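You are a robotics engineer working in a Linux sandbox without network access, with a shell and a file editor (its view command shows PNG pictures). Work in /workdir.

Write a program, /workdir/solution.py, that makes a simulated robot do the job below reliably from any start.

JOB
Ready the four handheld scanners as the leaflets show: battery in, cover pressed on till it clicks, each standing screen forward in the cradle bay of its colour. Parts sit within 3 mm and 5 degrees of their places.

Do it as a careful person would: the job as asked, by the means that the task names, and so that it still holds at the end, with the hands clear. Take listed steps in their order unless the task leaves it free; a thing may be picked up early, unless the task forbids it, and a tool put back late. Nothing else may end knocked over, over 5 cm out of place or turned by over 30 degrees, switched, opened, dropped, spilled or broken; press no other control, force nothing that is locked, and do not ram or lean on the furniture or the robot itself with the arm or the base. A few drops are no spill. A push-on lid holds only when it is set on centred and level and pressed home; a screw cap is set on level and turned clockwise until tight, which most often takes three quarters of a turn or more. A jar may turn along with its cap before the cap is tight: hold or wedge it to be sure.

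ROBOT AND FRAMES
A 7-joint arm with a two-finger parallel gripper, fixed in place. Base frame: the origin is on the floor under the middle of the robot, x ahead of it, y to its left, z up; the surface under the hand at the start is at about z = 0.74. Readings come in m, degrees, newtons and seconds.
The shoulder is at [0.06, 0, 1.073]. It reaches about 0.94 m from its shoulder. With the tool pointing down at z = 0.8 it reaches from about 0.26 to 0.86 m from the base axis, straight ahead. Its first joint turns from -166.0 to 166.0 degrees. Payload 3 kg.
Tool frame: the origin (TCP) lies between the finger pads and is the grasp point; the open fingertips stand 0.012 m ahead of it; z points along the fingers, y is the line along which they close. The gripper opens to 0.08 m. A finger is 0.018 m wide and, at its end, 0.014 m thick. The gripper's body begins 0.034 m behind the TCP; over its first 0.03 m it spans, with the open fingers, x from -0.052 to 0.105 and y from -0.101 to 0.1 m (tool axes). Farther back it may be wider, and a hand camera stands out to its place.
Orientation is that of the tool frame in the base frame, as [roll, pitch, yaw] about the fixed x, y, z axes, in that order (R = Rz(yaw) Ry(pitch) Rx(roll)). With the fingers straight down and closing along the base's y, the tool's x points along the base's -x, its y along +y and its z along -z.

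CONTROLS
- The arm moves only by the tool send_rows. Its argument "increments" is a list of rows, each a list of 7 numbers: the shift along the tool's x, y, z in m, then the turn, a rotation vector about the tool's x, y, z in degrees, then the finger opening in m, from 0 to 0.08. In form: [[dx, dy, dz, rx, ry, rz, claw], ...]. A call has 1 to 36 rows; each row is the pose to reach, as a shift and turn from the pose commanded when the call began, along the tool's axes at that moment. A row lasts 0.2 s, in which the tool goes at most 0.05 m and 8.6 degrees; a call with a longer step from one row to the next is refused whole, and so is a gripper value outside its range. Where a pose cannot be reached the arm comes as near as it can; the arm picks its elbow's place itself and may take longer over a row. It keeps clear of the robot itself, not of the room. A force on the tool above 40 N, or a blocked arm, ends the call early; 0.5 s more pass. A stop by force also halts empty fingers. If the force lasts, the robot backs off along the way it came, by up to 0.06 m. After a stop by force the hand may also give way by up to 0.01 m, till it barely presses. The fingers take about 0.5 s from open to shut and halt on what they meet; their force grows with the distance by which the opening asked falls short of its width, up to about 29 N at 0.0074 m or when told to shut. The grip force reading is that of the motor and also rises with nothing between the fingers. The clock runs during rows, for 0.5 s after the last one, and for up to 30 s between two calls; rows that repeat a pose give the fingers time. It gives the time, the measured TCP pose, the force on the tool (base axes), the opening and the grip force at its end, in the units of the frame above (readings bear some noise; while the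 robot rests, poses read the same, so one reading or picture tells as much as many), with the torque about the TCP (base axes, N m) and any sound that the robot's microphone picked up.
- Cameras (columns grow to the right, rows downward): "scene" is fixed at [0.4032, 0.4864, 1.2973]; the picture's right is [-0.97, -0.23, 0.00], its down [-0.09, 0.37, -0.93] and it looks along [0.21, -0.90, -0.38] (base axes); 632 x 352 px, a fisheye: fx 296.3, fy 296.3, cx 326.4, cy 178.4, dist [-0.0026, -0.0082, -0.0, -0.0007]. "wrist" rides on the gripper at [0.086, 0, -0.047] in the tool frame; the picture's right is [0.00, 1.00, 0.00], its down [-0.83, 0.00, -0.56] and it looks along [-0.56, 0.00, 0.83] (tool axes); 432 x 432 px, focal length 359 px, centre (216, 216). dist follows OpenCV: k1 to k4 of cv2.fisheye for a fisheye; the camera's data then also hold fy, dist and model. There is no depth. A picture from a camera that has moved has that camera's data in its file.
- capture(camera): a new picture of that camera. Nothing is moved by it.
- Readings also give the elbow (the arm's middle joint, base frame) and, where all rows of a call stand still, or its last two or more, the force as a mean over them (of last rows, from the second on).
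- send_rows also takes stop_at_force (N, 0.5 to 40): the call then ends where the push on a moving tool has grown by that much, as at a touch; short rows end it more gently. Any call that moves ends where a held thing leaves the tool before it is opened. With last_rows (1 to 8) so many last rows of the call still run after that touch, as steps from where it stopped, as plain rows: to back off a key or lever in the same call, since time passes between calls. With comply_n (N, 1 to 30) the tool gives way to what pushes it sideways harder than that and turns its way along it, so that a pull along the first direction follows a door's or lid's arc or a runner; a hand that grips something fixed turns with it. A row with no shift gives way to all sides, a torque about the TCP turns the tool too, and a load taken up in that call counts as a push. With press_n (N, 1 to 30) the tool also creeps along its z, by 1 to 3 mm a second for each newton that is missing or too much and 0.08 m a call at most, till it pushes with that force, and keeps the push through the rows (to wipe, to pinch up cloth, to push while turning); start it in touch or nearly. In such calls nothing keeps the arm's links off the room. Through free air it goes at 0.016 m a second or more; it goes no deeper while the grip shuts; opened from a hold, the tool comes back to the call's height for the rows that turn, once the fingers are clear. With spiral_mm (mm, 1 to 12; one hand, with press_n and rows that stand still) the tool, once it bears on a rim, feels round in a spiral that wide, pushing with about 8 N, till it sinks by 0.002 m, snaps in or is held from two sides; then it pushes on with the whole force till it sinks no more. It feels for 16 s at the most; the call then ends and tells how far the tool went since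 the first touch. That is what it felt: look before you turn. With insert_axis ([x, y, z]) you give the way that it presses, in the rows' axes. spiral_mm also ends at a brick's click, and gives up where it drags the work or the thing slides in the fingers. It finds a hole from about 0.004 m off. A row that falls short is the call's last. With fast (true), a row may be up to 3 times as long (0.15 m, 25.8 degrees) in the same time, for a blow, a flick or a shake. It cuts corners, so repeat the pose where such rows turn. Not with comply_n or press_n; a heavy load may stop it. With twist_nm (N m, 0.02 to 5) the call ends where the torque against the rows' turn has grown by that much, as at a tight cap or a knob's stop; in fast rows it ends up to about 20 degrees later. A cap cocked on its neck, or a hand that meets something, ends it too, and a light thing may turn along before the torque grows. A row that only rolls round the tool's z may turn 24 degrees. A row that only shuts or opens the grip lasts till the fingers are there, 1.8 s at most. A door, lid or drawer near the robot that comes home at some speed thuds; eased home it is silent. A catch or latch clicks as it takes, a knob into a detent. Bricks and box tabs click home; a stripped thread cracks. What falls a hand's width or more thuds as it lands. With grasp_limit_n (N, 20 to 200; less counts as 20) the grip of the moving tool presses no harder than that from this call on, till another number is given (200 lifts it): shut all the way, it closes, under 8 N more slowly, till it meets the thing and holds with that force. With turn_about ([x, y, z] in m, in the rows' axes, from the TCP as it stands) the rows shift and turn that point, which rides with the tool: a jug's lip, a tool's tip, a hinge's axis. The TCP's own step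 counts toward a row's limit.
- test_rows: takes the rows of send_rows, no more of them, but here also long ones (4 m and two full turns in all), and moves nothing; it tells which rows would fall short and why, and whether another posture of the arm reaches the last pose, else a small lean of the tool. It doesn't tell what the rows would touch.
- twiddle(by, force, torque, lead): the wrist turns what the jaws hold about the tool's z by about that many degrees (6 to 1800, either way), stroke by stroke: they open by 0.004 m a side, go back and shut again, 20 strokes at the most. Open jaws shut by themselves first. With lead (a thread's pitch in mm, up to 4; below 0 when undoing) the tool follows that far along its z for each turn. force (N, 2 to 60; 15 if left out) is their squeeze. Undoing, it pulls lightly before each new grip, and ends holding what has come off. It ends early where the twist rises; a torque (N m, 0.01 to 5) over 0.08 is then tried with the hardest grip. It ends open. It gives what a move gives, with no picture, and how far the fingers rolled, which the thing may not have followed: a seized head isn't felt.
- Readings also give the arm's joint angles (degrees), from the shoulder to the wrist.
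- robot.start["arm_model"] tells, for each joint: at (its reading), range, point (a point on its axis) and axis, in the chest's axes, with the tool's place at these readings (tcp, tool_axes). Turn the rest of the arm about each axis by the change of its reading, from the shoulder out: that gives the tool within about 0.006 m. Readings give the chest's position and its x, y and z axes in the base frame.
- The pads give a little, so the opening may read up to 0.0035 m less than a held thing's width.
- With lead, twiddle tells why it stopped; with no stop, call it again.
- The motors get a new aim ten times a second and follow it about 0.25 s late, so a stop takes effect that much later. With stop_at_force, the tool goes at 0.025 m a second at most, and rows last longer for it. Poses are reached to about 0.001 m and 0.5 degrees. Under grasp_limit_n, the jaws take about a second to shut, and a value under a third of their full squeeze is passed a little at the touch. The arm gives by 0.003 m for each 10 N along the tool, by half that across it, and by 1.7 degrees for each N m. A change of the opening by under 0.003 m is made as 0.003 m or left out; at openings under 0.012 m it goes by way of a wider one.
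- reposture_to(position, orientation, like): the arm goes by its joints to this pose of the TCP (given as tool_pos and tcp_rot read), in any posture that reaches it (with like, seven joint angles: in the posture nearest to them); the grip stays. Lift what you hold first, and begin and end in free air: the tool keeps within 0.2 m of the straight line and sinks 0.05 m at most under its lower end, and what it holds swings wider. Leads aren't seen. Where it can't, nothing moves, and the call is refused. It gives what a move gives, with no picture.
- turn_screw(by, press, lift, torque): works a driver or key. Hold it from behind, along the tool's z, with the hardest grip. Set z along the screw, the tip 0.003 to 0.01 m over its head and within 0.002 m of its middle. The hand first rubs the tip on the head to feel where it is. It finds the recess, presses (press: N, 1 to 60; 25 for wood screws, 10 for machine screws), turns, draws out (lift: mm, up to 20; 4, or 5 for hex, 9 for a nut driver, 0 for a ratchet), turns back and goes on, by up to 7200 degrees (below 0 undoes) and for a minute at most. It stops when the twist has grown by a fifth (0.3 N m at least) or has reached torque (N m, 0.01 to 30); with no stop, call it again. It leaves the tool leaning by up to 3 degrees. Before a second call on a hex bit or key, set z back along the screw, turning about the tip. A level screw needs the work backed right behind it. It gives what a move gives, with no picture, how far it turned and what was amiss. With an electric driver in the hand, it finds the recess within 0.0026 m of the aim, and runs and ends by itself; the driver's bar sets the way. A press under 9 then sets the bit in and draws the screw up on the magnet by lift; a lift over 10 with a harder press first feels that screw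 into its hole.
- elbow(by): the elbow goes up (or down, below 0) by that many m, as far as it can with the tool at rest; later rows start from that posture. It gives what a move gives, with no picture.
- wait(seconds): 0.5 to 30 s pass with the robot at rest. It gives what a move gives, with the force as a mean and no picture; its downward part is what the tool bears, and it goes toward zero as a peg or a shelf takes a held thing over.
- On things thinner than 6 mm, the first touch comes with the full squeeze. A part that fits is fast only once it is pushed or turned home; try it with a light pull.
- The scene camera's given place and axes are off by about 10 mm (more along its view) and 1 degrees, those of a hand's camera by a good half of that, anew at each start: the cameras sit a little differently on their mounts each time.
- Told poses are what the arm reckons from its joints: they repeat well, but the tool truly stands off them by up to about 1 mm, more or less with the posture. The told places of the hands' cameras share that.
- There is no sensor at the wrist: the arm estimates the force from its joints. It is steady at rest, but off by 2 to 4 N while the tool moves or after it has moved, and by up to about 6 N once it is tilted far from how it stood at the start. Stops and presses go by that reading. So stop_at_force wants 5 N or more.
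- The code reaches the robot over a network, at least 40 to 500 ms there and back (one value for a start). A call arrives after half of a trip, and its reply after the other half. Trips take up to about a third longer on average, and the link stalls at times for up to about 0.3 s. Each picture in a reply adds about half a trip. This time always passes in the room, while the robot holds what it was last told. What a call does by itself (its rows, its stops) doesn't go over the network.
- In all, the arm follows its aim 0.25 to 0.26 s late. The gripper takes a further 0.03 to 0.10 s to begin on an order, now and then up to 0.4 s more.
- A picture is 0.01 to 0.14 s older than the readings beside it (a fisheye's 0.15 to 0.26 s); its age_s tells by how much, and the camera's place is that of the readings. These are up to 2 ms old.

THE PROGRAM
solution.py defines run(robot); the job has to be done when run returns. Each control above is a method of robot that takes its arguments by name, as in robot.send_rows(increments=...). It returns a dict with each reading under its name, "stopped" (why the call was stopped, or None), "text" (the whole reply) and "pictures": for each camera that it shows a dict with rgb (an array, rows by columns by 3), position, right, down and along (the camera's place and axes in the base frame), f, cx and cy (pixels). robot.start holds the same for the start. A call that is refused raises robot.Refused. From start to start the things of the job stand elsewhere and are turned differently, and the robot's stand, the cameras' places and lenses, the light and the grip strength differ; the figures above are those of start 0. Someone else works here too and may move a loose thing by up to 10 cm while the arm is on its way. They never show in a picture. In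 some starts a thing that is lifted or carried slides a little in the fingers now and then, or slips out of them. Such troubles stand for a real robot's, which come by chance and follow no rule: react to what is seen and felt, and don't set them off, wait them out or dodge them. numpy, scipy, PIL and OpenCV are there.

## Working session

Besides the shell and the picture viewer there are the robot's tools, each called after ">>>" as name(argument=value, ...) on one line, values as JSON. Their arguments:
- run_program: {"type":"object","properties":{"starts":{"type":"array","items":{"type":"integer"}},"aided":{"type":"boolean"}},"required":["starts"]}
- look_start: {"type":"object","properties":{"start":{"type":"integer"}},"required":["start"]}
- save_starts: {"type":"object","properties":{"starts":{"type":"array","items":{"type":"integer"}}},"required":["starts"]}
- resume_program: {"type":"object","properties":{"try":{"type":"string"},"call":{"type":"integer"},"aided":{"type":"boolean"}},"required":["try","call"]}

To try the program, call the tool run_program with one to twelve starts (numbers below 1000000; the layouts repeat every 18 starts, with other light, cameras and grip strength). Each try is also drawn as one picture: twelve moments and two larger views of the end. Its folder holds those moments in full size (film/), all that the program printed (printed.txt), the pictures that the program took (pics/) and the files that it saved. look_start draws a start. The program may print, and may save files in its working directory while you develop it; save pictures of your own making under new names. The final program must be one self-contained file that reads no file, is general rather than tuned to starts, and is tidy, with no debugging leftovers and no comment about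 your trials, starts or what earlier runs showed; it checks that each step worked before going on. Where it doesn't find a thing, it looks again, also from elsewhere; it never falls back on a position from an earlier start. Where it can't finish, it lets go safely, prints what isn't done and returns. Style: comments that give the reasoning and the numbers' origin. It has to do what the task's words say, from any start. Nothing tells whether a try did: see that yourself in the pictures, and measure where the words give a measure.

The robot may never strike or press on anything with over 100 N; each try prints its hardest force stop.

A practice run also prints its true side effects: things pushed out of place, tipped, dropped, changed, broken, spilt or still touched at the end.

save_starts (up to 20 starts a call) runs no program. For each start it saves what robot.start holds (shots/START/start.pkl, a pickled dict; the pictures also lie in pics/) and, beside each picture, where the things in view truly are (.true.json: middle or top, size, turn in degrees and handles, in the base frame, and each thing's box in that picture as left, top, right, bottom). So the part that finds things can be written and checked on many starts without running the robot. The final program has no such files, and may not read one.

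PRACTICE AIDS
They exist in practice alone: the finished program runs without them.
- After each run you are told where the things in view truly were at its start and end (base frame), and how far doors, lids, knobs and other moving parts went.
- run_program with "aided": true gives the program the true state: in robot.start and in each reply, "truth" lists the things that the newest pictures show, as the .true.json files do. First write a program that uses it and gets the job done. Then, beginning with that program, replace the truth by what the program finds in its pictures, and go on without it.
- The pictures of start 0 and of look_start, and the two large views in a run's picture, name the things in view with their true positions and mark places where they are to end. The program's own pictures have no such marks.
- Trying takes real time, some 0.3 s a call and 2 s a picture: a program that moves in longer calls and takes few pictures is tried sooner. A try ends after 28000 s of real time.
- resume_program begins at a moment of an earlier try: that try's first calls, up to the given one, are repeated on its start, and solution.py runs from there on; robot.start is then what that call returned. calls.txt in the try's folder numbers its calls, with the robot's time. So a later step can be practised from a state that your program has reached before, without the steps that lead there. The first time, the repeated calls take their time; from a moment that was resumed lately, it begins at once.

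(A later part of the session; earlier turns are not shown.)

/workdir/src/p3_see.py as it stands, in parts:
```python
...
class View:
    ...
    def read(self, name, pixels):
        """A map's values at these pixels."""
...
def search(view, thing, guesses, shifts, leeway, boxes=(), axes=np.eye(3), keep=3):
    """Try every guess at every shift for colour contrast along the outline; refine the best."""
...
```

```bash
cd /workdir && cat src/p7_plan.py
```

```text
# ------------------------------------------------------------------------------------ planning

LOOK_BACK = 0.08      # from this far back along the fingers, the grasp point is mid-picture
CRUISE = 0.058        # whatever is carried clears the cradle's 46 mm
# Fingertips above a thing's underside. On a battery they must end above the well's rim (8 mm).
TIP_HEIGHT = {"battery": 0.0095, "cover": 0.0025, "scanner": 0.0015}
PIVOT_X = 0.052       # a scanner is held here to swing down; its head then clears the palm by 10 mm
HANG_SHORT = 24       # the pads' friction stops that swing about this far short of upright
LEAN_SPARE = 5        # the hand can dock it leaning more than need be, but not less

Grip = namedtuple("Grip", "aim opening width in_hand")


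def grips(thing, pose, axes=(1,), slides=(0,), pitches=(0,), skews=(0,), lifts=(0,)):
    """Ways to take a thing, as (awkwardness, Grip).

    The fingers close along one of its axes, slid along it by a share of its length. They may
    lean to reach farther, stand askew (closing turns the thing square) and hold it higher up.
    """
    middle, upright = pose[:3, 3], np.abs(pose[2, :3]) @ thing.half
    for axis, side in product(axes, (-1, 1)):
        width = 2 * thing.half[axis]
        if abs(pose[2, axis]) > 0.5 or width > 0.07:
            continue
        yaw = bearing(side * pose[:3, axis]) - 90
        heading = frame(turn=yaw * Z)[:3, 0]
        length = min(np.abs(heading @ pose[:3, :3]) @ thing.half - 0.012, PIVOT_X)
        for slide, pitch, lift in product(slides, pitches, lifts):
            lean = np.radians(abs(pitch))
            low = TIP_HEIGHT[thing.kind] + lift + FINGERTIP * np.cos(lean) + 0.009 * np.sin(lean)
            # Nothing may stand more than 22 mm above the TCP: the palm is at 34.
            place = middle + slide * length * heading + max(low - upright, upright - 0.022) * Z
            aim = np.array([*place, yaw, pitch])
            in_hand = inv(tool_pose(aim)) @ pose
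            for skew, play in product(skews, (0.007, 0.0025)):
                opening = width / np.cos(np.radians(skew)) + 0.0003 * abs(skew) + 2 * play
                cost = abs(pitch) / 15 + abs(skew) / 6 + abs(slide) + (axis != 1) / 2 + lift * 100
                yield cost, Grip(aim + [0, 0, 0, skew, 0], min(opening, WIDE), width, in_hand)


def level(pose):
    """The pose with its most nearly upright axis set quite upright."""
    axis = np.abs(pose[2, :3]).argmax()
    up = pose[:3, axis] * np.sign(pose[2, axis])
    pivot = np.cross(up, Z)
    turn = pivot / (np.linalg.norm(pivot) + 1e-12) * angle(up, Z)
    return nudge(pose, np.r_[0, 0, 0, turn], np.eye(3))


class Planner:
    """Chooses grips, places and routes that the arm reaches without touching anything else."""

    def __init__(self, bench, arm):
        self.bench, self.arm = bench, arm

    def room(self, aims, opening, boxes, load=None):
        """The least clearance of the hand and its load (points) at these aims; -1 out of reach."""
        if not all(reachable(aim) for aim in aims):
            return -1
        points = hand_points(opening)
        points = points if load is None else np.concatenate([points, load])
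        return min(self.bench.clearance(carry(tool_pose(aim), points), boxes) for aim in aims)

    def effort(self, aim):
        """Small costs for the way there, and for a wrist far from the middle of its range."""
        turn = polar(aim)[3]
        return (np.linalg.norm(aim[:2] - self.arm.aim[:2]) + abs(turn - 30) / 400
                + abs(turn - polar(self.arm.aim)[3]) / 300)

    def best_grip(self, options, boxes, least_room=0.0, then=lambda grip: []):
        """The least awkward grip, preferring 6 mm of room; then(grip) lists the aims to follow."""
        best, best_cost = None, np.inf
        options = [(cost + self.effort(grip.aim), grip) for cost, grip in options]
        for cost, grip in sorted(options, key=lambda option: option[0]):
            if cost >= best_cost:
                break
            room = self.room([grip.aim], grip.opening, boxes)
            if room >= least_room:
                way = [backed(grip.aim, back) for back in (0.02, 0.045, LOOK_BACK)] + then(grip)
                room = min(room, self.room(way, grip.opening, boxes))
            cost += max(0.006 - room, 0) / 0.002
            if room >= least_room and cost < best_cost:
                best, best_cost = grip, cost
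        return best

    def plain_grip(self, part, pose=None):
        """Straight down across the middle of a part: the only grip that is used for fitting it."""
        pose = part.pose if pose is None else pose
        if pose[2, 2] < 0.99:
            return None
        return self.best_grip(grips(part, pose), self.bench.boxes([part]) + part.boxes(pose), 0.001)

    def any_grip(self, thing):
        """Any grip that will do for moving a thing to a better place."""
        lifts = {"battery": (-0.006, 0), "cover": (0,), "scanner": (0.003, 0.009)}[thing.kind]
        options = grips(thing, thing.pose, (0, 1, 2), (0, -0.5, 0.5, -0.95, 0.95),
                        (0, -10, 10, -18, 18, -26, -33, -40), (0, -10, 10, -20, 20), lifts)
        return self.best_grip(options, self.bench.boxes())

    def seat_aim(self, scanner, kind, in_hand, pose=None):
        """The aim that seats a part, held like this, on the scanner, either end forward."""
        pose = scanner.pose if pose is None else pose
        boxes = self.bench.boxes([scanner])
        aims = [aim_for(pose @ SEAT[kind] @ frame(turn=turn * Z), in_hand) for turn in (0, 180)]
        aims = [aim for aim in aims if reachable(aim, 0.004) and self.room(
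            [aim, raised(aim, LOOK_BACK)], 2 * HALF[kind][1] + 0.012, boxes) > 0.002]
        return min(aims, key=self.effort, default=None)

    def dock_pitch(self, scanner):
        """The least lean of the hand with which it reaches over this scanner's bay."""
        berth = self.bench.berth(scanner)
        above = [*carry(berth, np.array([0.06, 0, 0.01])), bearing(berth[:3, 2])]
        return next((pitch for pitch in range(0, 25)
                     if all(reachable(raised(np.array(above + [pitch]), up), 0.004)
                            for up in (0, 0.05))), 25)

    def swing(self, scanner, grip):
        """The aims that raise a loosely held scanner by its head, its tail staying where it is.

        The hand leans as it rises, so that the scanner ends in line with the fingers or beyond.
        """
        tail = grip.in_hand[:3, 0] * -1
        way = tool_pose(grip.aim)[:3, :3] @ tail
        # With the camera at the head end the fingertips swing forward, else backward.
        lean = -np.sign(tail[0]) * HANG_SHORT + self.dock_pitch(scanner) + LEAN_SPARE
        arm = PIVOT_X + scanner.half[0]
        aims = [grip.aim + [*(arm * ((1 - np.cos(t)) * way + np.sin(t) * Z)), 0, lean * t / 1.05]
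                for t in np.linspace(0.21, 1.05, 5)]
        return aims + [raised(aims[-1], 0.018)]

    def pivot_grip(self, scanner, pose=None, others=()):
        """A grip near the head from which the scanner swings down with its screen to the camera."""
        pose = scanner.pose if pose is None else pose
        options = [(cost, grip) for cost, grip in grips(scanner, pose, slides=(-1, 1))
                   if inv(grip.in_hand)[0, 3] > 0 and grip.in_hand[1, 1] < 0]
        boxes = self.bench.boxes([scanner]) + list(others)
        return self.best_grip(options, boxes, 0.003, lambda grip: self.swing(scanner, grip))

    def resting_aim(self, pose, in_hand):
        """The aim that brings the held thing down to this pose, or the fingertips to the table."""
        aim = aim_for(pose, in_hand)
        tips = carry(tool_pose(aim), hand_points(WIDE))[:, 2].min()
        return raised(aim, max(self.bench.camera.table + 0.001 - tips, 0))

    def clear_patch(self, thing, in_hand, opening, suits):
        """The aim for setting the held thing down near the robot, well clear of the rest."""
        boxes = self.bench.boxes()
        flat = resting(thing, level(self.arm.tool @ in_hand), self.bench.camera.table)
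        flat[:2, 3] = 0
        facing = bearing(flat[:3, 1]) - 90
        start = self.resting_aim(flat, in_hand)
        options = []
        for radius, azimuth, turn in product(np.arange(0.38, 0.65, 0.04), range(-90, 135, 4),
                                             range(0, 360, 45)):
            x, y = from_polar(radius, azimuth, 0)[:2]
            if self.bench.depth_inland(np.array([x, y])) > thing.half[0] + 0.04:
                move = frame((x, y, 0), (azimuth + turn - facing) * Z)
                aim = np.r_[carry(move, start[:3]), start[3] + azimuth + turn - facing, start[4]]
                options.append((self.effort(aim) + 2 * abs(radius - 0.52), move @ flat, aim))
        options.sort(key=lambda option: option[0])
        outside = shell(-thing.half, thing.half, 0.015) * [1, 1, 0.5]
        for wanted, margin in ((suits, 0.03), (suits, 0.012), (None, 0.02), (None, 0.006)):
            for _, pose, aim in options:
                if (reachable(aim) and self.bench.clearance(carry(pose, outside), boxes) > margin
                        and self.room([aim, raised(aim, CRUISE)], opening, boxes) > 0.004
                        and (wanted is None or wanted(pose))):
                    return aim
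        return None

    def route(self, goal, load):
        """Aims that lead to the goal: up, across and down, drawn in or higher where needed."""
        here, boxes = self.arm.aim, self.bench.boxes()
        opening = max(self.arm.opening, self.arm.claw)
        points = hand_points(opening) if load is None else np.r_[hand_points(opening), load]
        depth = max(aim[2] - carry(tool_pose(aim), points)[:, 2].min() for aim in (here, goal))
        for extra, radius in product((0, 0.04, 0.12, 0.16), (1, 0.64, 0.54, 0.44)):
            top = self.bench.camera.table + CRUISE + depth + extra
            first, last = (raised(aim, max(top - aim[2], 0)) for aim in (here, goal))
            inner = [from_polar(radius, *polar(aim)[1:]) for aim in (first, last)
                     if polar(aim)[0] > radius]
            way = [first, *inner, last]
            between_them = [aim for a, b in zip(way, way[1:]) for aim in between(a, b, 0.025, 10)]
            if self.room(between_them[:-1] or [last], opening, boxes, load) > 0.004:
                way = [here, *way, goal]
                return [b for a, b in zip(way, way[1:-1]) if np.abs(a - b).max() > 0.001] + [goal]
        return None
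```

```bash
cd /workdir && cat src/p8_job.py
```

```text
# ------------------------------------------------------------------------------------- the job

# Rings of survey views, as (radius, height above the table, pitch): the whole table, then its
# near part from steeply above, then its far part from closer by.
RINGS = ((0.41, 0.30, 0), (0.37, 0.28, -22), (0.55, 0.22, -5))
# Calibration views of one scanner, as (wrist turn, pitch, distance).
ROUND_VIEWS = ((-80, -10, 0.2), (-20, 18, 0.22), (0, -28, 0.19), (60, 0, 0.17), (100, -25, 0.24),
               (160, 0, 0.2))
TOUCH = 7             # N; the arm's force reading wanders by up to 4 N on the move
PINCH = 5.5           # N; half of this would still bear a scanner
TRIES = 5             # at each step of each scanner


class Job:
    def __init__(self, robot):
        self.arm, self.bench = Arm(robot), Bench()
        self.plan = Planner(self.bench, self.arm)
        self.camera = self.bench.camera
        self.held = self.grip = self.in_hand = self.loose = None
        self.azimuths = []        # those in which there is table
        self.charted = []         # the views from which the table is mapped

    # ---- moving

    def load(self):
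        """Points on the held thing, in tool axes."""
        if self.held is None:
            return None
        return np.concatenate([carry(pose, shell(-half, half, 0.02))
                               for pose, half in self.held.boxes(self.in_hand)])

    def check_hold(self):
        # The pads give, so the opening reads up to 3.5 mm less than the width that is held.
        if self.held and (self.arm.opening < self.grip.width - 0.005
                          or self.arm.reply["finger_force"] < 2):
            thing, self.held = self.held, None
            thing.pose, thing.held, thing.lost = self.arm.tool @ self.in_hand, False, True
            raise Setback(f"the {thing.name} slipped out of the fingers")

    def move(self, aims, **how):
        """A move through free air: any stop is a setback."""
        stopped = self.arm.follow(aims, **how)
        self.check_hold()
        if stopped:
            raise Setback(stopped)

    def settle(self, aim, within=0.0009):
        """Go on to the aim if the hand is off it by more than the arm's own scatter."""
        for _ in range(2):
            if self.arm.miss(aim) > within:
                self.move([aim])
        if self.arm.miss(aim) > max(within, 0.004):
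            self.arm.unwind(self.camera.table + 0.28)
            raise Setback("the arm does not get to its aim")

    def travel(self, goal, within=0.003):
        self.arm.lift_elbow()
        way = self.plan.route(goal, self.load())
        if way is None:
            raise Setback("there is no clear way for the hand")
        self.move(way)
        self.settle(goal, within)

    def lower(self, aim, force=TOUCH, step=0.005):
        """Go to the aim, or till a touch. Gives by how much the hand ends above the aim."""
        for again in (False, True):       # a false touch does not come again in the same place
            if again:
                self.move([raised(self.arm.aim, 0.002)])
            stopped = self.arm.follow([aim], step=step, stop_at_force=force)
            self.check_hold()
            if not stopped or self.arm.aim[2] - aim[2] < 0.006:
                break
        return self.arm.aim[2] - aim[2]

    def let_go(self, play=0.006):
        """Open just enough, and draw back along the fingers."""
        thing, self.held = self.held, None
        thing.pose, thing.held = self.arm.tool @ self.in_hand, False
        self.arm.grip(self.grip.width + 2 * play)
        self.move([backed(self.arm.aim, LOOK_BACK)])

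    # ---- looking

    def look(self):
        picture = self.arm.robot.capture(camera="wrist")["pictures"]["wrist"]
        held = self.held.boxes(self.arm.tool @ self.in_hand, 0.002) if self.held else []
        return View(picture, self.arm.tool, self.arm.opening, self.camera, held)

    def view_from(self, aim):
        self.travel(aim, 0.01)
        return self.look()

    def sweep(self):
        """The first ring of views, both ways from where the hand is till the table ends."""
        radius, height, pitch = RINGS[0]
        start = 20 * np.clip(round(polar(self.arm.aim)[1] / 20), -4, 4)
        views, share = {}, {}
        for way in (20, -20) if start > 20 else (-20, 20):
            for azimuth in np.arange(start + way * bool(views), np.sign(way) * SWING, way):
                views[azimuth] = self.view_from(
                    from_polar(radius, azimuth, self.camera.table + height, 0, pitch))
                share[azimuth] = table_colour(views[azimuth].rgb)[1]
                if share[azimuth] < 0.4 and azimuth != start:
                    break
        self.camera.white = table_colour(views[max(share, key=share.get)].rgb)[0]
        self.azimuths = sorted(azimuth for azimuth in views if share[azimuth] > 0.3)
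        return [views[azimuth] for azimuth in self.azimuths]

    def ring(self, radius, height, pitch):
        azimuths = self.azimuths
        if polar(self.arm.aim)[1] > np.mean(azimuths):
            azimuths = azimuths[::-1]
        aims = [from_polar(radius, azimuth, self.camera.table + height, 0, pitch)
                for azimuth in azimuths]
        return [self.view_from(aim) for aim in aims
                if self.plan.room([aim], WIDE, self.bench.boxes()) > 0.01]

    def look_at(self, point, distance):
        """A view with the point in its middle, from the robot's side if that can be had."""
        azimuth = polar(np.r_[point, 0, 0])[1]
        for turn, pitch in product((0, 40, -40, 90, 180), (-12, 5, -28)):
            aim = viewpoint(point, azimuth + turn, pitch, distance)
            if self.plan.room([aim], WIDE, self.bench.boxes(), self.load()) > 0.01:
                return self.view_from(aim)
        raise Setback("there is no place to look from")

    def get_bearings(self):
        """Find the scanners and the cradle, calibrate the camera, then find everything anew."""
        bench, views = self.bench, self.sweep()
        for ring in (None, *RINGS[1:]):
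            views += self.ring(*ring) if ring else []
            bench.find_scanners(views)
            bench.find_cradle(views)
            if not bench.cradle.lost:
                break
        else:
            raise Setback("the cradle is not to be seen")
        bench.chart(views)
        self.calibrate()
        # Only a view of the whole row rules out a fit that is one bay off.
        views.append(self.look_at(carry(bench.cradle.pose, np.array([-0.03, 0, 0.02])), 0.4))
        bench.forget()
        bench.find_scanners(views)
        bench.find_cradle(views[-1:])
        bench.chart(views)
        bench.find_parts(views)
        bench.chart(views)
        self.charted = views

    def calibrate(self):
        """The camera sits some 5 mm off its told place, and the well has under 1 mm of play."""
        bench = self.bench
        for scanner in sorted((scanner for scanner in bench.scanners if not scanner.lost),
                              key=lambda s: abs(polar(aim_of(s.pose))[0] - 0.5)):
            top = scanner.pose[:3, 3] + scanner.half[2] * Z
            azimuth, matches = polar(aim_of(scanner.pose))[1], []
            for turn, pitch, distance in ROUND_VIEWS:
                aim = viewpoint(top, azimuth + turn, pitch, distance)
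                if self.plan.room([aim], WIDE, bench.boxes()) > 0.015:
                    _, match = search(self.view_from(aim), scanner, [scanner.pose], table_shifts(6),
                                      ANYHOW, bench.boxes([scanner]))
                    if match and match.quality > GOOD:
                        matches.append(match)
            if len(matches) >= 4 and calibrate(self.camera, scanner, matches, bench.boxes([scanner])):
                return
        raise Setback("the camera could not be calibrated")

    def seek(self, places=()):
        """Look for whatever is missing: first where things were last, then all over the table."""
        bench = self.bench
        for point in places:
            if bench.missing():
                bench.absorb([self.look_at(np.r_[point[:2], self.camera.table], 0.34)])
        for ring in (RINGS[1], RINGS[0], RINGS[2]):
            if bench.missing():
                views = self.ring(*ring)
                self.charted += views
                bench.chart(self.charted)
                bench.absorb(views)

    # ---- taking and setting down

    def reach_for(self, thing, choose):
        """Bring the open fingers round a thing, after a last look: it may have been moved."""
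        if self.held:
            self.set_down()
        for looks in range(5):
            grip = choose()
            if grip is None:
                raise Setback(f"there is no way to take the {thing.name}")
            above = backed(grip.aim, LOOK_BACK)
            if looks and self.arm.miss(above) < 0.015:
                break
            self.arm.claw = WIDE
            self.travel(above, 0.01)
            self.bench.absorb([self.look()], thing)
            if thing.lost:
                raise Setback(f"the {thing.name} is no longer where it was")
        else:
            raise Setback(f"the {thing.name} does not keep still")
        self.arm.claw = grip.opening
        self.move([above])
        if self.lower(grip.aim) > 0.003:
            raise Setback(f"the fingers met something beside the {thing.name}")
        self.settle(grip.aim, 0.0015)
        return grip

    def close_on(self, thing, grip, claw=0.0):
        self.arm.grip(claw)
        if abs(self.arm.opening - grip.width) > 0.0035:
            self.arm.grip(grip.opening)
            thing.lost = True
            raise Setback(f"the fingers did not get the {thing.name}")
        self.held, self.grip, self.in_hand, thing.held = thing, grip, grip.in_hand, True

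    def take(self, thing, choose):
        self.close_on(thing, self.reach_for(thing, choose))
        self.move([raised(self.arm.aim, CRUISE)], step=0.02)

    def measure_hold(self, view):
        """Measure how the held thing sits in the fingers: it may have slid or turned."""
        thing, tool = self.held, view.tool
        # Too little of a small part shows to tell a slight tilt, so it is first taken to have none.
        leeway = IN_HAND if thing.kind == "scanner" else UNTILTED
        pose, match = refine(view, thing, tool @ self.in_hand, leeway, (), tool[:3, :3])
        if match.quality < GOOD:
            guesses = [tool @ frame(turn=turn * Y) @ self.in_hand for turn in range(-40, 41, 4)]
            shifts = grid(np.arange(-0.02, 0.021, 0.002), [0], np.arange(-0.008, 0.021, 0.002))
            other, rival = search(view, thing, guesses, shifts @ tool[:3, :3].T,
                                  (0.005, 0.001, 0.005, 1, 8, 1), (), tool[:3, :3])
            if rival and rival.quality > match.quality + 0.15:
                pose, match = other, rival
        if match.quality < FAIR:
            return False
        self.in_hand = inv(tool) @ pose
        view.held = thing.boxes(pose, 0.002)
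        return True

    def set_down(self, suits=None):
        """Put the held thing on a clear patch of table, one that suits if there is any."""
        thing, above = self.held, None
        for _ in range(4):
            aim = self.plan.clear_patch(thing, self.in_hand, self.grip.width + 0.012, suits)
            if aim is None:
                raise Setback(f"there is no room to set the {thing.name} down")
            looked, above = above is not None, raised(aim, CRUISE)
            if looked and self.arm.miss(above) < 0.015:
                break
            self.travel(above)
            view = self.look()
            self.measure_hold(view)
            self.bench.absorb([view])
        self.travel(above)
        self.lower(raised(aim, -0.002))
        self.let_go()
        thing.pose = resting(thing, level(thing.pose), self.camera.table)

    def shift(self, thing, suits):
        """Move a thing that is too far, hemmed in or turned the wrong way to a better place."""
        self.take(thing, lambda: self.plan.any_grip(thing))
        self.set_down(suits)

    # ---- battery and cover

    def holds_squarely(self, kind):
        """Whether the hand has such a part, in a hold that lets it be seated."""
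        if self.held is None or self.held.kind != kind or self.grip.width != 2 * HALF[kind][1]:
            return False
        x, _, z = carry(inv(self.in_hand), FINGERTIP * Z)
        tips = z + HALF[kind][2] - TIP_HEIGHT[kind]      # how much higher than they should be
        return angle(self.in_hand[:3, 2], -Z) < 6 and abs(x) < 0.01 and -0.0015 < tips < 0.004

    def fetch(self, kind):
        """Take a loose part by the plain grip, moving it within reach first if need be."""
        plan = self.plan
        parts = sorted(self.bench.loose(kind), key=lambda part: polar(aim_of(part.pose))[0])
        part = next((part for part in parts if plan.plain_grip(part)), None)
        if part is None:
            part = next((part for part in parts if plan.any_grip(part)), None)
            if part is None:
                raise Setback(f"no {kind} can be reached")
            self.shift(part, lambda pose: plan.plain_grip(part, pose))
        self.take(part, lambda: plan.plain_grip(part))

    def measure_scanner(self, view, scanner, boxes):
        """Measure a scanner from close by. Its height is left free, as the arm's own is 1 mm off."""
        pose, match = refine(view, scanner, scanner.pose, self.camera.lying,
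                             self.bench.boxes([scanner]) + boxes)
        if match.quality < (FAIR if gap(pose, scanner.pose) < 0.003 else GOOD):
            scanner.lost = True
            raise Setback(f"the {scanner.name} is no longer where it was")
        scanner.pose = pose

    def line_up(self, scanner, part):
        """Hover over the seat, and steer by pictures that show both the part and the scanner."""
        for looks in range(4):
            aim = self.plan.seat_aim(scanner, part.kind, self.in_hand)
            if aim is None:
                raise Setback(f"the {scanner.name} cannot be reached")
            # From any lower, the part's edge would be lost in its own shadow.
            if looks and self.arm.miss(raised(aim, 0.04)) < 0.004:
                break
            self.travel(raised(aim, 0.04))
            view = self.look()
            if not self.measure_hold(view):
                self.set_down()
                raise Setback(f"the {part.name} cannot be made out in the fingers")
            if not self.holds_squarely(part.kind):
                raise Setback(f"the {part.name} has slid in the fingers")
            self.measure_scanner(view, scanner, view.held)
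        self.move([raised(aim, 0.016)], step=0.015)       # 7 mm above the first touch
        self.settle(raised(aim, 0.016))
        return aim

    def seat(self, scanner, part):
        """Lower the held part onto its seat. Tells whether it went home."""
        aim = self.line_up(scanner, part)
        # A part that has caught on the rim stays 8 mm up; a cover rests 1.5 mm up till pressed.
        if self.lower(raised(aim, -0.002), step=0.003) < 0.0065:
            view = self.look()
            self.measure_scanner(view, scanner, view.held)
            off = inv(scanner.pose @ SEAT[part.kind]) @ self.arm.tool @ self.in_hand
            if np.hypot(*off[:2, 3]) < 0.004 and (part.kind == "battery" or self.click()):
                return True
        self.move([raised(self.arm.aim, 0.025)], step=0.01)
        return False

    def fit(self, scanner, kind):
        """Put a battery into a scanner, or click a cover onto it, and see that it sits."""
        plan = self.plan
        nominal = inv(tool_pose([0, 0, 0.01, 0, 0]))
        if plan.seat_aim(scanner, kind, nominal) is None:
            self.shift(scanner, lambda pose: plan.pivot_grip(scanner, pose, self.full_row(scanner)))
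        if not self.holds_squarely(kind):
            self.fetch(kind)
        part = self.held
        if not (self.seat(scanner, part) or self.seat(scanner, part)):
            self.set_down()       # a fresh grip undoes any slide that the pictures did not show
            raise Setback(f"the {kind} does not go onto the {scanner.name}")
        self.let_go()
        self.bench.parts.remove(part)
        self.check_seat(scanner, part)

    def click(self):
        """Press the held cover, harder each time, till its catch is heard."""
        for force in (0, 16, 23, 30):
            if force:
                self.arm.send([self.arm.aim] * 7, press_n=force)
            if any(sound in self.arm.reply["text"] for sound in ("snap", "click")):
                self.arm.send([self.arm.aim])    # ease off, or the fingers would sink on opening
                return True
        return False

    def check_seat(self, scanner, part):
        view = self.look()
        self.measure_scanner(view, scanner, part.boxes(scanner.pose @ SEAT[part.kind], 0.001))
        seat = scanner.pose @ SEAT[part.kind]
        pose, match = refine(view, part, seat, (0.002, 0.002, 0.002, 2, 2, 2),
                             [(scanner.pose, scanner.half - 0.0005)])
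        if match.quality < 0.5 or gap(pose, seat) > 0.003 or angle(pose[:3, 2], Z) > 5:
            raise Setback(f"the {part.kind} does not sit right on the {scanner.name}")
        scanner.fitted.append(part.kind)
        scanner.redraw()

    # ---- the cradle

    def full_row(self, scanner):
        """The boxes that the other scanners will fill once they stand in their bays."""
        return [box for other in self.bench.scanners if other is not scanner
                for box in other.boxes(self.bench.berth(other))]

    def make_way(self, scanner):
        """Move a scanner if it cannot be raised where it lies, now or when the others stand."""
        def suits(pose):
            return self.plan.pivot_grip(scanner, pose, self.full_row(scanner))

        if not suits(scanner.pose):
            self.shift(scanner, suits)

    def pinch(self):
        """Hold the scanner just tightly enough to bear it, so that it can swing between the pads."""
        claw = self.grip.width - 0.0012
        for _ in range(5):
            self.arm.grip(self.grip.width + 0.004)   # the fingers take no step under 3 mm
            self.arm.grip(claw)
            excess = self.arm.reply["finger_force"] - PINCH
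            if abs(excess) < 1:
                break
            claw += np.clip(excess / 6600, -0.001, 0.001)      # 6.6 N for each millimetre
        self.loose = self.arm.claw

    def raise_up(self, scanner):
        """Take a scanner near its head and let it swing down till it is in line with the fingers."""
        grip = self.reach_for(scanner, lambda: self.plan.pivot_grip(scanner))
        self.close_on(scanner, grip)
        self.pinch()
        way = self.plan.swing(scanner, grip)
        self.arm.send([aim for a, b in zip([self.arm.aim, *way], way)
                       for aim in between(a, b, 0.012, 4)] + [way[-1]] * 2)
        self.check_hold()
        self.arm.grip(0)
        # The swing leaves it about 5 mm lower in the fingers.
        self.in_hand = frame(turn=-(self.plan.dock_pitch(scanner) + LEAN_SPARE) * Y)
        self.in_hand[:3] = self.in_hand[:3, :3] @ np.c_[-Z, -Y, -X, (PIVOT_X + 0.005) * Z]
        self.correct_hang(scanner)

    def correct_hang(self, scanner):
        """Lean farther and let the scanner swing again, till the hand can stand it in its bay."""
        least = self.plan.dock_pitch(scanner)
        for _ in range(4):
            if not self.measure_hold(self.look()):
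                raise Setback(f"the {scanner.name} cannot be made out in the fingers")
            needed = aim_for(self.bench.berth(scanner), self.in_hand)[4]
            if least <= needed <= least + 18:
                break
            more = least + LEAN_SPARE - needed
            self.lean(self.arm.aim[4] + more)
            self.arm.grip(self.loose)
            self.arm.grip(self.loose)
            self.check_hold()
            self.arm.grip(0)
            self.in_hand = frame(turn=-more * Y) @ self.in_hand
        # Straighten up on the spot: a wrist that has passed through straight must return that way.
        self.lean(np.clip(needed, 0, 25))

    def lean(self, pitch):
        """Change the hand's pitch where it is, rising as far as that needs."""
        for rise in (0.012, 0.03, 0.06, 0.1):
            start = raised(self.arm.aim, rise)
            end = np.r_[start[:4], pitch]
            if self.plan.room(between(start, end, 1, 6), self.arm.opening, self.bench.boxes(),
                              self.load()) > 0.004:
                return self.move([start, end], turn=5)
        raise Setback("there is no room to lean the hand")

    def dock(self, scanner):
        """Stand a scanner in its bay, and see that it stands right."""
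        bench, cradle = self.bench, self.bench.cradle
        self.make_way(scanner)
        self.raise_up(scanner)
        hover = BAY_MOUTH - BAY_FLOOR + 0.012
        for _ in range(3):
            for looks in range(4):
                aim = aim_for(bench.berth(scanner), self.in_hand)
                if self.plan.room([aim, raised(aim, hover)], self.arm.opening, bench.boxes()) < 0:
                    raise Setback(f"the {scanner.name} hangs at the wrong angle for its bay")
                if looks and self.arm.miss(raised(aim, hover)) < 0.002:
                    break
                self.travel(raised(aim, hover))
                view = self.look()
                self.measure_hold(view)
                pose, match = refine(view, cradle, cradle.pose, (0.002, 0.002, 0, 0, 0, 0.2),
                                     bench.boxes([cradle]) + view.held)
                if match.quality > GOOD and len(match.points) > 30:
                    cradle.pose = pose
            self.settle(raised(aim, hover))
            if self.lower(raised(aim, -0.003), force=10, step=0.004) < 0.007:
                break
            self.move([raised(aim, hover)], step=0.01)
        else:
            raise Setback(f"the {scanner.name} does not go into its bay")
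        self.let_go()
        self.check_berth(scanner, self.look())

    def check_berth(self, scanner, view):
        berth = self.bench.berth(scanner)
        pose, match = refine(view, scanner, berth, (0.003, 0.003, 0.003, 3, 3, 3),
                             self.bench.boxes([scanner], -0.001))
        scanner.docked = (match.quality > 0.5 and gap(pose, berth) < 0.003
                          and angle(pose[:3, 0], Z) < 5)
        scanner.pose, scanner.lost = pose, match.quality <= 0.5
        if not scanner.docked:
            raise Setback(f"the {scanner.name} does not stand right in its bay")

    # ---- the whole

    def recover(self):
        """After a setback: get clear, and find what has gone astray."""
        self.arm.follow([raised(self.arm.aim, max(0, self.camera.table + 0.1 - self.arm.aim[2]))],
                        step=0.02)
        self.check_hold()
        places = [thing.pose[:3, 3] for thing in self.bench.scanners
                  if thing.lost and thing.pose is not None]
        self.seek(places or [self.arm.aim[:3]])

    def attempt(self, step, *arguments):
        """Carry out a step, recovering from setbacks. Tells whether it was done."""
        for tries in range(TRIES):
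            try:
                if tries:
                    self.recover()
                if not any(isinstance(thing, Thing) and thing.lost for thing in arguments):
                    step(*arguments)
                    return True
            except Setback as setback:
                print(f"Setback: {setback}.")
        return False

    def work(self):
        scanners = self.bench.scanners
        self.get_bearings()
        self.attempt(self.seek)
        for kind, before in (("battery", []), ("cover", ["battery"])):
            for scanner in scanners:
                if scanner.fitted == before:
                    self.attempt(self.fit, scanner, kind)
        ready = [scanner for scanner in scanners if "cover" in scanner.fitted]
        for scanner in ready:
            self.attempt(self.make_way, scanner)
        for scanner in ready:
            self.attempt(self.dock, scanner)

    def report(self):
        for scanner in self.bench.scanners:
            undone = [f"no {kind}" for kind in SEAT if kind not in scanner.fitted]
            undone += [] if scanner.docked else ["not in its bay"]
            if undone:
                print(f"Not done: the {scanner.name} ({', '.join(undone)}).")


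def run(robot):
    job = Job(robot)
    try:
        job.work()
        job.travel(from_polar(0.45, polar(job.arm.aim)[1], job.camera.table + 0.25), 0.01)
    except Setback as setback:
        print(f"Stopped: {setback}.")
    job.report()
```

```bash
cd /workdir && cat dev.py off.py ed.py why.py; ls runs | tail -20
```

```text
# ===== development logging =====
import pickle as _pk, time as _tm, os as _os
_LOG=open('log.txt','w'); _T={'truth':{},'n':0,'calls':0,'cpu':_tm.process_time()}
def L(*a):
    _LOG.write(' '.join(str(x) for x in a).replace('np.float64','')+'\n'); _LOG.flush()
def _r(x,k=1,m=1000): return np.round(np.array(x,float)*m,k).tolist()
def _show(T): return _r(T[:3,3]),_r(Rotation.from_matrix(T[:3,:3]).as_euler('xyz',degrees=True),1,1)
_STD=('time','tool_pos','tcp_rot','wrist_force','moment','opening','finger_force','joint angles','elbow','chest position','chest axes',"joints allow a turn about the tool's z of")
class _R:
    def __init__(s,r): s._r=r; s.start=r.start; s.Refused=r.Refused
    def __getattr__(s,n):
        def f(**k):
            rep=getattr(s._r,n)(**k); _T['calls']+=1
            if n!='capture': _T.setdefault('all',[]).append((n,k,{a:b for a,b in rep.items() if a not in('pictures','truth')}))
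            if n=='capture': _T['cap']=rep
            else:
                extra=[l for l in rep['text'].split('\n') if l.split(':')[0] not in _STD]
                L('   c%d'%_T['calls'],n[:4],len(k.get('increments',[])),{a:b for a,b in k.items() if a!='increments'} or '','t',rep['time'],_r(rep['tool_pos']),'F',rep['wrist_force'],'o',rep['opening'],rep['finger_force'],'q',np.round(rep['joint angles']).astype(int).tolist(),extra or '')
            return rep
        return f
_look=Job.look
def look(s):
    v=_look(s); _T['n']+=1; cap=_T['cap']
    cap['last']={k:x for k,x in s.arm.reply.items() if k not in('pictures','truth')}
    cap['state']=dict(camera=dict(vars(s.camera)),held=s.held and s.held.name,in_hand=s.in_hand,things=[(t.kind,t.colour,t.pose,list(t.fitted),t.lost,t.docked) for t in [s.bench.cradle,*s.bench.scanners,*s.bench.parts]])
    _pk.dump(cap,open('v%03d.pkl'%_T['n'],'wb')); L('  LOOK v%03d'%_T['n'],'c%d'%_T['calls']); _moved(s,cap); return v
Job.look=look
def _moved(s,cap):
    """say when the truth differs from the belief: moved things and slides"""
    ts=cap.get('truth') or []
    if not ts: return
    if s.held:
        p=s.arm.tool@s.in_hand; key={'battery':'blue','cover':'cover'}.get(s.held.kind,s.held.colour)
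        c=[t for t in ts if key in t['name']]
        if c:
            t=min(c,key=lambda t:np.linalg.norm(p[:3,3]-t['centre'])); d=s.arm.tool[:3,:3].T@(np.array(t['centre'])-p[:3,3]); dt=t['tilt']-angle(p[:3,2],Z)
            if np.linalg.norm(d)>0.003 or abs(dt)>2.5: L('  ?? HELD',s.held.name,'truly off by',_r(d),'tilt %.0f vs %.0f'%(t['tilt'],angle(p[:3,2],Z)))
def _truth(pose):
    ts=_T['cap'].get('truth') or []
    if not ts: return ''
    t=min(ts,key=lambda t:np.linalg.norm(pose[:3,3]-t['centre'])); return 'T',t['name'][:9],_r(pose[:3,3]-t['centre']),t.get('yaw'),t.get('tilt')
_refine=refine
def refine(view,thing,start,leeway,*a,**k):
    p,m=_refine(view,thing,start,leeway,*a,**k)
    import sys
    who=sys._getframe(1).f_code.co_name
    if who not in('search','<listcomp>') and not (who=='contradicted' and m.quality>0.85 and gap(p,start)<0.003):
        L('    fit',who,thing.name,'q %.2f seen %.2f'%(m.quality,m.seen),'d',_show(inv(start)@p),_truth(p))
    return p,m
def _wrap(cls,name,after=None):
    f=getattr(cls,name)
    def g(s,*a,**k):
        L(name.upper(),*[x.name if isinstance(x,Thing) else x for x in a if isinstance(x,(Thing,str))],'cpu %.0f'%(_tm.process_time()-_T['cpu']))
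        try: r=f(s,*a,**k)
        except Setback as e:
            if not getattr(e,'told',0): L('!! SETBACK',e); e.told=1
            raise
        if after: L('  ->',name,after(s,r))
        return r
    setattr(cls,name,g)
for _n in('fit','fetch','shift','set_down','dock','raise_up','recover','check_seat','check_berth','line_up','correct_hang'): _wrap(Job,_n)
_wrap(Job,'calibrate',lambda s,r:(_show(s.camera.error),s.camera.table))
_wrap(Job,'get_bearings',lambda s,r:(s.bench.missing(),_show(s.bench.cradle.pose),s.bench.bays))
_wrap(Job,'seek',lambda s,r:s.bench.missing())
_wrap(Job,'reach_for',lambda s,r:(_r(polar(r.aim),3,1),r.opening,r.width))
_wrap(Job,'measure_hold',lambda s,r:(r,_show(s.in_hand),_show(inv(s.grip.in_hand)@s.in_hand)))
_lower=Job.lower
def lower(s,aim,*a,**k):
    r=_lower(s,aim,*a,**k); L('  -> lower',_r(s.arm.aim[:3]-aim[:3]),_r([wrap(s.arm.aim[3]-aim[3]),s.arm.aim[4]-aim[4]],2,1)); return r
Job.lower=lower
_run=run
def run(robot):
    try: _run(_R(robot))
    finally: _pk.dump(_T.get('all'),open('calls.pkl','wb'))
    L('END cpu %.0f'%(_tm.process_time()-_T['cpu']))
import pickle,glob,time,sys,numpy as np,cv2
exec(''.join(open(f).read() for f in sorted(glob.glob('/workdir/src/p[0-9]*.py'))))
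def loadview(f,cam):
    d=pickle.load(open(f,'rb')); l=d['last']; T=frame(l['tool_pos']); T[:3,:3]=Rotation.from_euler('xyz',l['tcp_rot'],degrees=True).as_matrix()
    v=View(d['pictures']['wrist'],T,l['opening'],cam); v.truth=d.get('truth'); v.d=d; v.name=f.split('/')[-1][:-4]; return v
def cam0():
    c=Camera(); c.error=frame(np.array([-4.75,-1.47,-3.39])/1000,np.degrees(np.array([-6.8,.5,-7.9])/1000)); c.table=0.7412; c.doubt=0.001
    c.white=table_colour(loadview('runs/004_start0/s0.pkl',c).rgb)[0]; return c
def draw(v,matches,sc=1.5,txt=''):
    im=cv2.resize(v.rgb[:,:,::-1].astype(np.uint8),None,fx=sc,fy=sc,interpolation=cv2.INTER_CUBIC)
    for m in matches:
        for p,w,o in zip(m.pixels,m.weight,m.offset):
            cv2.circle(im,tuple(((p+.5)*sc-.5).round().astype(int)),1,(0,255,0) if w>.5 and abs(o)<1.2 else (255,0,255),-1)
    im=np.ascontiguousarray(im[::-1,::-1]); cv2.putText(im,getattr(v,'name','')+' '+txt,(3,14),0,.45,(0,255,255),1); return im
def sheet(ims,cols,out='tmp/a.png'):
    ims=list(ims)
    while len(ims)%cols: ims.append(ims[0]*0)
    cv2.imwrite(out,np.vstack([np.hstack(ims[i:i+cols]) for i in range(0,len(ims),cols)]))
def show(T): return np.round(T[:3,3]*1000,1).tolist(),np.round(Rotation.from_matrix(T[:3,:3]).as_euler('xyz',degrees=True),1).tolist()
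def loadstate(f):
    """view with the camera and things as the program had them"""
    d=pickle.load(open(f,'rb')); st=d['state']; c=Camera(); vars(c).update(st['camera'])
    v=loadview(f,c); b=Bench(); b.camera=c; b.scanners=[]; b.parts=[]
    for kind,col,pose,fitted,lost,docked in st['things']:
        t=Thing(kind,col if kind=='scanner' else None,pose); t.fitted=list(fitted); t.lost=lost; t.docked=docked; t.redraw()
        if kind=='cradle': b.cradle=t
        elif kind=='scanner': b.scanners.append(t)
        else: b.parts.append(t)
    v.in_hand=st['in_hand']; v.heldname=st['held']
    return v,b
def sub(f,a,b):
    f='/workdir/'+f; s=open(f).read(); assert s.count(a)==1,(f,a,s.count(a)); open(f,'w').write(s.replace(a,b))
def between(f,a,z,b):
    """replace from the start of a up to the start of z"""
    f='/workdir/'+f; s=open(f).read(); assert s.count(a)==1,(f,a,s.count(a)); i=s.index(a); j=s.index(z,i+1) if z else len(s)
    open(f,'w').write(s[:i]+b+s[j:])
P1,P2,P3,P4,P5,P6,P7,P8=['src/'+n+'.py' for n in 'p1_head p2_things p3_see p4_find p5_arm p6_bench p7_plan p8_job'.split()]
import sys,re
B=int(sys.argv[1])
def short(l):
    l=re.sub(r' cpu \d+','',l.rstrip()); l=re.sub(r"'mean force: \[[^]]*\]',? ?",'',l); l=l.replace('[]','').replace('out of reach, approached as far as the arm can','OOR')
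    l=re.sub(r'the force on the tool changed by as much as was asked.*?got','touch',l); l=re.sub(r"-> measure_hold \((\w+), (\([^)]*\)), .*",r'hand \1 \2',l)
    l=re.sub(r' t [\d.]+','',l); l=re.sub(r'(\d)\.0\b',r'\1',l).replace(', ',',').replace("'",'').replace('stop_at_force','saf')
    return l.strip()[:190]
for run in sys.argv[2:]:
    L=[l for l in open(run+'/log.txt') if not re.match(r'MEASURE_HOLD|FETCH|SEEK|RECOVER|   c\d+ elbo',l)]; print('=====',run); last=-1
    for i,l in enumerate(L):
        if re.search(r'SETBACK|\?\? |above 40|thud|blocked|over 40|40 N',l):
            lo=max(last+1,i-(B if 'SETBACK' in l or '??' not in l else 1))
            if lo>last+1: print('..')
            for x in L[lo:i+1]: print(short(x))
            last=i
009_start30
009_start31
009_start32
009_start33
009_start34
009_start35
010_start0
011_start0
012_start0
013_start0
014_start1
014_start2
014_start3
014_start4
015_start2
015_start3
015_start4
015_start5
015_start6
015_start7
```

```bash
cd /workdir && sed -i 's/|over 40|40 N/|over 40 N;/' why.py && cat > seg.py <<'EOF'
import sys,re
# seg.py run from_regex count [nth]
def short(l):
    l=re.sub(r' cpu \d+','',l.rstrip()); l=re.sub(r"'mean force: \[[^]]*\]',? ?",'',l); l=l.replace('[]','').replace('out of reach, approached as far as the arm can','OOR')
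    l=re.sub(r'the force on the tool changed by as much as was asked.*?got','touch',l); l=re.sub(r"-> measure_hold \((\w+), (\([^)]*\)), .*",r'hand \1 \2',l)
    l=re.sub(r"'[^']*40 N[^']*'",'[40N]',l)
    l=re.sub(r' t [\d.]+','',l); l=re.sub(r'(\d)\.0\b',r'\1',l).replace(', ',',').replace("'",'').replace('stop_at_force','saf')
    return l.strip()[:170]
L=[l for l in open(sys.argv[1]+'/log.txt') if not re.match(r'MEASURE_HOLD|FETCH|SEEK|   c\d+ elbo',l)]
idx=[i for i,l in enumerate(L) if re.search(sys.argv[2],l)]
i=idx[int(sys.argv[4]) if len(sys.argv)>4 else 0]; n=int(sys.argv[3])
for l in (L[i:i+n] if n>0 else L[i+n:i+1]): print(short(l))
EOF
for r in runs/015_start*; do echo $r; grep -A400 '^DOCK' $r/log.txt | grep -E '^DOCK|measure_hold \(|fit measure_hold|SETBACK' | sed -E 's/ cpu [0-9]+//; s/-> measure_hold \((\w+), (\([^)]*\)), .*/hand \1 \2/; s/, /,/g' | cut -c1-150 | head -14; done | head -60; grep -m3 '40 N' runs/015_start6/log.txt | cut -c1-600
```

```text
runs/015_start2
DOCK yellow scanner
    fit measure_hold yellow scanner q 0.01 seen 0.83 d ([0.5,-0.8,-2.8],[0.0,-0.0,-0.3]) ('T','black bat',[-4.0,18.5,24.9],-168.0,68)
  hand True ([36.5,1.2,58.9],[-0.1,72.7,179.8])
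    fit measure_hold yellow scanner q 0.97 seen 0.94 d ([0.2,1.0,-1.1],[0.0,0.0,-0.0]) ('T','yellow ha',[-1.1,-1.0,1.6],135.0,90)
  hand True ([37.5,0.2,58.3],[-0.2,72.7,179.7])
DOCK red scanner
    fit measure_hold red scanner q 0.02 seen 0.83 d ([0.2,-0.3,1.3],[0.0,-0.6,0.5]) ('T','black bat',[9.4,14.7,19.2],146.0,71)
  hand True ([33.0,0.4,59.5],[-0.2,75.9,179.4])
    fit measure_hold red scanner q 1.00 seen 0.94 d ([-0.1,-0.0,-0.2],[0.2,0.2,0.1]) ('T','red handh',[-0.7,-1.1,0.8],135.0,90)
  hand True ([33.2,0.4,59.5],[0.3,76.1,179.7])
DOCK green scanner
    fit measure_hold green scanner q 0.05 seen 0.83 d ([0.3,-0.5,1.3],[-0.0,2.8,1.4]) ('T','black bat',[10.9,1.5,15.8],94.0,69)
  hand True ([28.0,-0.5,62.5],[-0.7,80.0,179.3])
    fit measure_hold green scanner q 0.99 seen 0.94 d ([-0.3,-0.7,-0.8],[0.1,-0.1,0.1]) ('T','green han',[-0.9,-0.8,0.9],135.0,90)
runs/015_start3
DOCK yellow scanner
    fit measure_hold yellow scanner q 0.01 seen 0.83 d ([0.1,0.1,-1.3],[-0.0,-0.9,0.4]) ('T','black bat',[-0.6,5.3,8.0],-168.0,71)
  hand True ([23.2,-0.4,61.1],[0.0,79.7,-179.9])
    fit measure_hold yellow scanner q 0.96 seen 0.85 d ([-0.0,0.2,0.8],[-0.1,-0.1,-0.1]) ('T','yellow ha',[0.6,0.1,0.4],90.0,90)
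  hand True ([22.4,-0.6,61.3],[-0.7,79.7,179.4])
DOCK red scanner
    fit measure_hold red scanner q 0.11 seen 0.82 d ([-0.3,0.2,-3.4],[0.1,-3.2,-0.3]) ('T','black bat',[4.3,1.6,6.3],112.0,72)
  hand True ([23.1,-0.6,60.4],[-0.1,78.9,179.8])
    fit measure_hold red scanner q 0.97 seen 0.84 d ([0.8,-0.1,0.4],[-0.1,-0.1,-0.1]) ('T','red handh',[1.0,0.1,1.2],90.0,90)
  hand True ([22.6,-0.4,59.6],[-0.6,78.8,179.3])
DOCK green scanner
    fit measure_hold green scanner q 0.08 seen 0.82 d ([0.7,0.9,0.5],[-0.1,-2.7,-1.2]) ('T','black bat',[6.5,-0.5,7.4],89.0,72)
  hand True ([22.3,-0.0,59.5],[-0.2,79.3,179.6])
    fit measure_hold green scanner q 0.97 seen 0.84 d ([0.3,0.4,0.2],[-0.2,-0.2,-0.0]) ('T','green han',[0.6,-0.2,0.8],90.0,90)
runs/015_start4
DOCK yellow scanner
    fit measure_hold yellow scanner q 0.01 seen 0.83 d ([0.0,0.0,-1.7],[0.0,-0.7,-0.0]) ('T','black bat',[14.0,5.0,14.6],111.0,70)
  hand True ([29.2,-0.4,56.7],[-0.2,74.1,179.6])
    fit measure_hold yellow scanner q 0.96 seen 0.84 d ([-0.2,-0.3,-0.3],[-0.1,-0.1,-0.0]) ('T','yellow ha',[0.2,-0.4,0.0],135.0,90)
  hand True ([29.5,-0.0,56.9],[-0.4,74.0,179.6])
DOCK red scanner
    fit measure_hold red scanner q 0.00 seen 0.83 d ([0.0,0.0,-0.0],[-0.0,0.0,0.0]) ('T','black bat',[-2.5,-10.0,7.5],-16.0,70)
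  hand True ([22.3,0.6,57.7],[-0.2,78.2,179.8])
    fit measure_hold red scanner q 0.94 seen 0.84 d ([-0.2,0.9,-1.5],[0.0,-0.2,-0.1]) ('T','red handh',[-0.3,-0.7,-0.2],135.0,90)
  hand True ([23.9,-0.3,57.6],[-0.6,78.0,179.4])
DOCK green scanner
    fit measure_hold green scanner q 0.01 seen 0.83 d ([0.1,-0.2,-1.4],[-0.0,-0.9,0.2]) ('T','black bat',[4.7,3.0,4.2],123.0,67)
  hand True ([20.6,-0.3,58.1],[-1.1,82.1,179.0])
    fit measure_hold green scanner q 0.95 seen 0.84 d ([-0.2,-0.1,-0.9],[-0.1,-0.1,-0.0]) ('T','green han',[0.4,-0.4,0.4],135.0,90)
runs/015_start5
DOCK yellow scanner
    fit measure_hold yellow scanner q 0.17 seen 0.83 d ([-0.9,0.4,0.0],[-0.2,-0.4,-0.1]) ('T','black bat',[9.4,12.6,15.0],-37.0,65)
  hand True ([-36.0,-0.0,30.2],[179.9,39.2,0.0])
    fit measure_hold yellow scanner q 0.07 seen 0.18 d ([-1.7,-0.3,-1.0],[0.0,0.3,-0.2]) ('T','black bat',[-13.3,-16.5,91.4],-36.0,59)
  hand False ([-42.0,-0.0,-21.2],[179.9,-27.6,0.0])
!! SETBACK the yellow scanner cannot be made out in the fingers
DOCK yellow scanner
!! SETBACK the arm does not get to its aim
DOCK yellow scanner
    fit measure_hold yellow scanner q 0.17 seen 0.19 d ([-1.3,0.0,-1.4],[0.0,0.8,-0.0]) ('T','black bat',[59.6,69.5,37.1],-40.0,146)
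  hand False ([-42.0,-0.0,-21.2],[179.9,-27.6,0.0])
!! SETBACK the yellow scanner is no longer where it was
DOCK red scanner
    fit measure_hold red scanner q 0.16 seen 0.83 d ([1.5,1.0,-6.3],[-0.0,-1.1,0.1]) ('T','black bat',[-0.6,1.2,0.4],160.0,61)
   c146 send 14 {'stop_at_force': 7} t 250.9 [584.1, -130.5, 752.9] F [-0.4, 0.0, -0.8] o 0.0459 33.1 q [-2, 34, -10, 126, 15, 21, -11] ['stops so far: 1, the hardest at 40 N', 'stopped in row 14: the force on the tool passed its limit at 40 N (the readings are from after the stop); the commanded pose is now the measured one']
   c147 send 2  t 252.2 [584.2, -130.6, 752.9] F [-0.4, -0.1, -0.9] o 0.0578 0.2 q [-2, 34, -10, 126, 15, 21, -11] ['mean force: [-0.39, -0.1, -0.89]', 'stops so far: 1, the hardest at 40 N']
   c148 send 4  t 253.7 [584.7, -130.8, 832.8] F [-0.3, -0.3, -1.7] o 0.0578 0.0 q [1, 23, -14, 129, 11, 30, -7] ['stops so far: 1, the hardest at 40 N']
```

```bash
cd /workdir && python3 - <<'EOF'
import re,glob
out=[]
for r in sorted(glob.glob('runs/015*')):
    L=open(r+'/log.txt').read().split('\n')
    for i,l in enumerate(L):
        if 'fit measure_scanner' in l and '-> lower' in L[i-2]:
            m=re.search(r'measure_scanner (\w+) scanner q ([\d.]+) seen ([\d.]+) d \((\[[^]]*\])',l); out.append((float(m[2]),float(m[3]),m[1],m[4],r[-6:]))
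for o in sorted(out)[:10]: print(o)
print(len(out))
EOF
python3 seg.py runs/015_start4 "press_n" 7 0; python3 seg.py runs/015_start4 "press_n.: 23" 5 1;  python3 seg.py runs/015_start6 "press_n" 5 0
```

```text
(0.33, 0.13, 'white', '[0.0, -0.1, -0.0]', 'start3')
(0.33, 0.14, 'white', '[0.0, -0.1, 0.1]', 'start3')
(0.47, 0.28, 'yellow', '[0.1, -0.0, -0.1]', 'start7')
(0.72, 0.26, 'red', '[0.9, 0.3, 0.0]', 'start5')
(0.74, 0.26, 'green', '[1.0, -0.1, -0.6]', 'start5')
(0.77, 0.5, 'red', '[-0.1, -0.2, -0.4]', 'start7')
(0.78, 0.31, 'green', '[0.0, -0.6, -0.2]', 'start2')
(0.79, 0.3, 'green', '[-0.2, -0.1, -0.1]', 'start7')
(0.79, 0.3, 'green', '[-1.5, 0.2, -0.4]', 'start3')
(0.79, 0.3, 'red', '[0.2, -0.3, 0.3]', 'start7')
51
c142 send 7 {press_n: 16} [541.4,413.1,778.2] F [-5.1,-2.7,15.2] o 0.0457 29.2 q [50,41,-9,107,11,33,12] [heard: snap]
c143 send 1  [541.4,413.2,778.3] F [-2.4,-0.8,6.4] o 0.0457 28.6 q [50,41,-9,107,11,33,12]
c144 send 2  [540.3,412.5,775.1] F [-1.2,0.6,-1.4] o 0.0578 0 q [50,41,-9,107,10,33,13]
c145 send 4  [540.2,412.2,854.8] F [-0.4,1.7,-0.7] o 0.0578 0 q [51,31,-11,109,8,40,14]
CHECK_SEAT yellow scanner cover
LOOK v041 c146
fit measure_scanner yellow scanner q 0.85 seen 0.70 d ([-1.3,-0.1,0],[0,0,-0.1]) (T,yellow ha,[-0.5,-1.2,0.9],112,0)
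c111 send 7 {press_n: 16} [620.1,65.8,778.7] F [-2.2,-0.4,15.7] o 0.0459 32.9 q [27,34,-19,122,23,27,-11] [heard: snap]
c112 send 1  [620.1,65.8,778.7] F [2.3,0.1,4.2] o 0.0459 32.9 q [27,34,-19,122,23,27,-11]
c113 send 2  [620.1,65.8,778.7] F [1.3,0.5,0.1] o 0.0578 0 q [27,34,-19,122,23,28,-11]
c114 send 4  [619.6,65.5,855.8] F [0.6,-0.2,-1.2] o 0.0578 0 q [31,24,-24,124,16,35,-6]
CHECK_SEAT yellow scanner coverTraceback (most recent call last):
  File "/workdir/seg.py", line 11, in <module>
    i=idx[int(sys.argv[4]) if len(sys.argv)>4 else 0]; n=int(sys.argv[3])
      ~~~^^^^^^^^^^^^^^^^^^^^^^^^^^^^^^^^^^^^^^^^^^^^
IndexError: list index out of range
```

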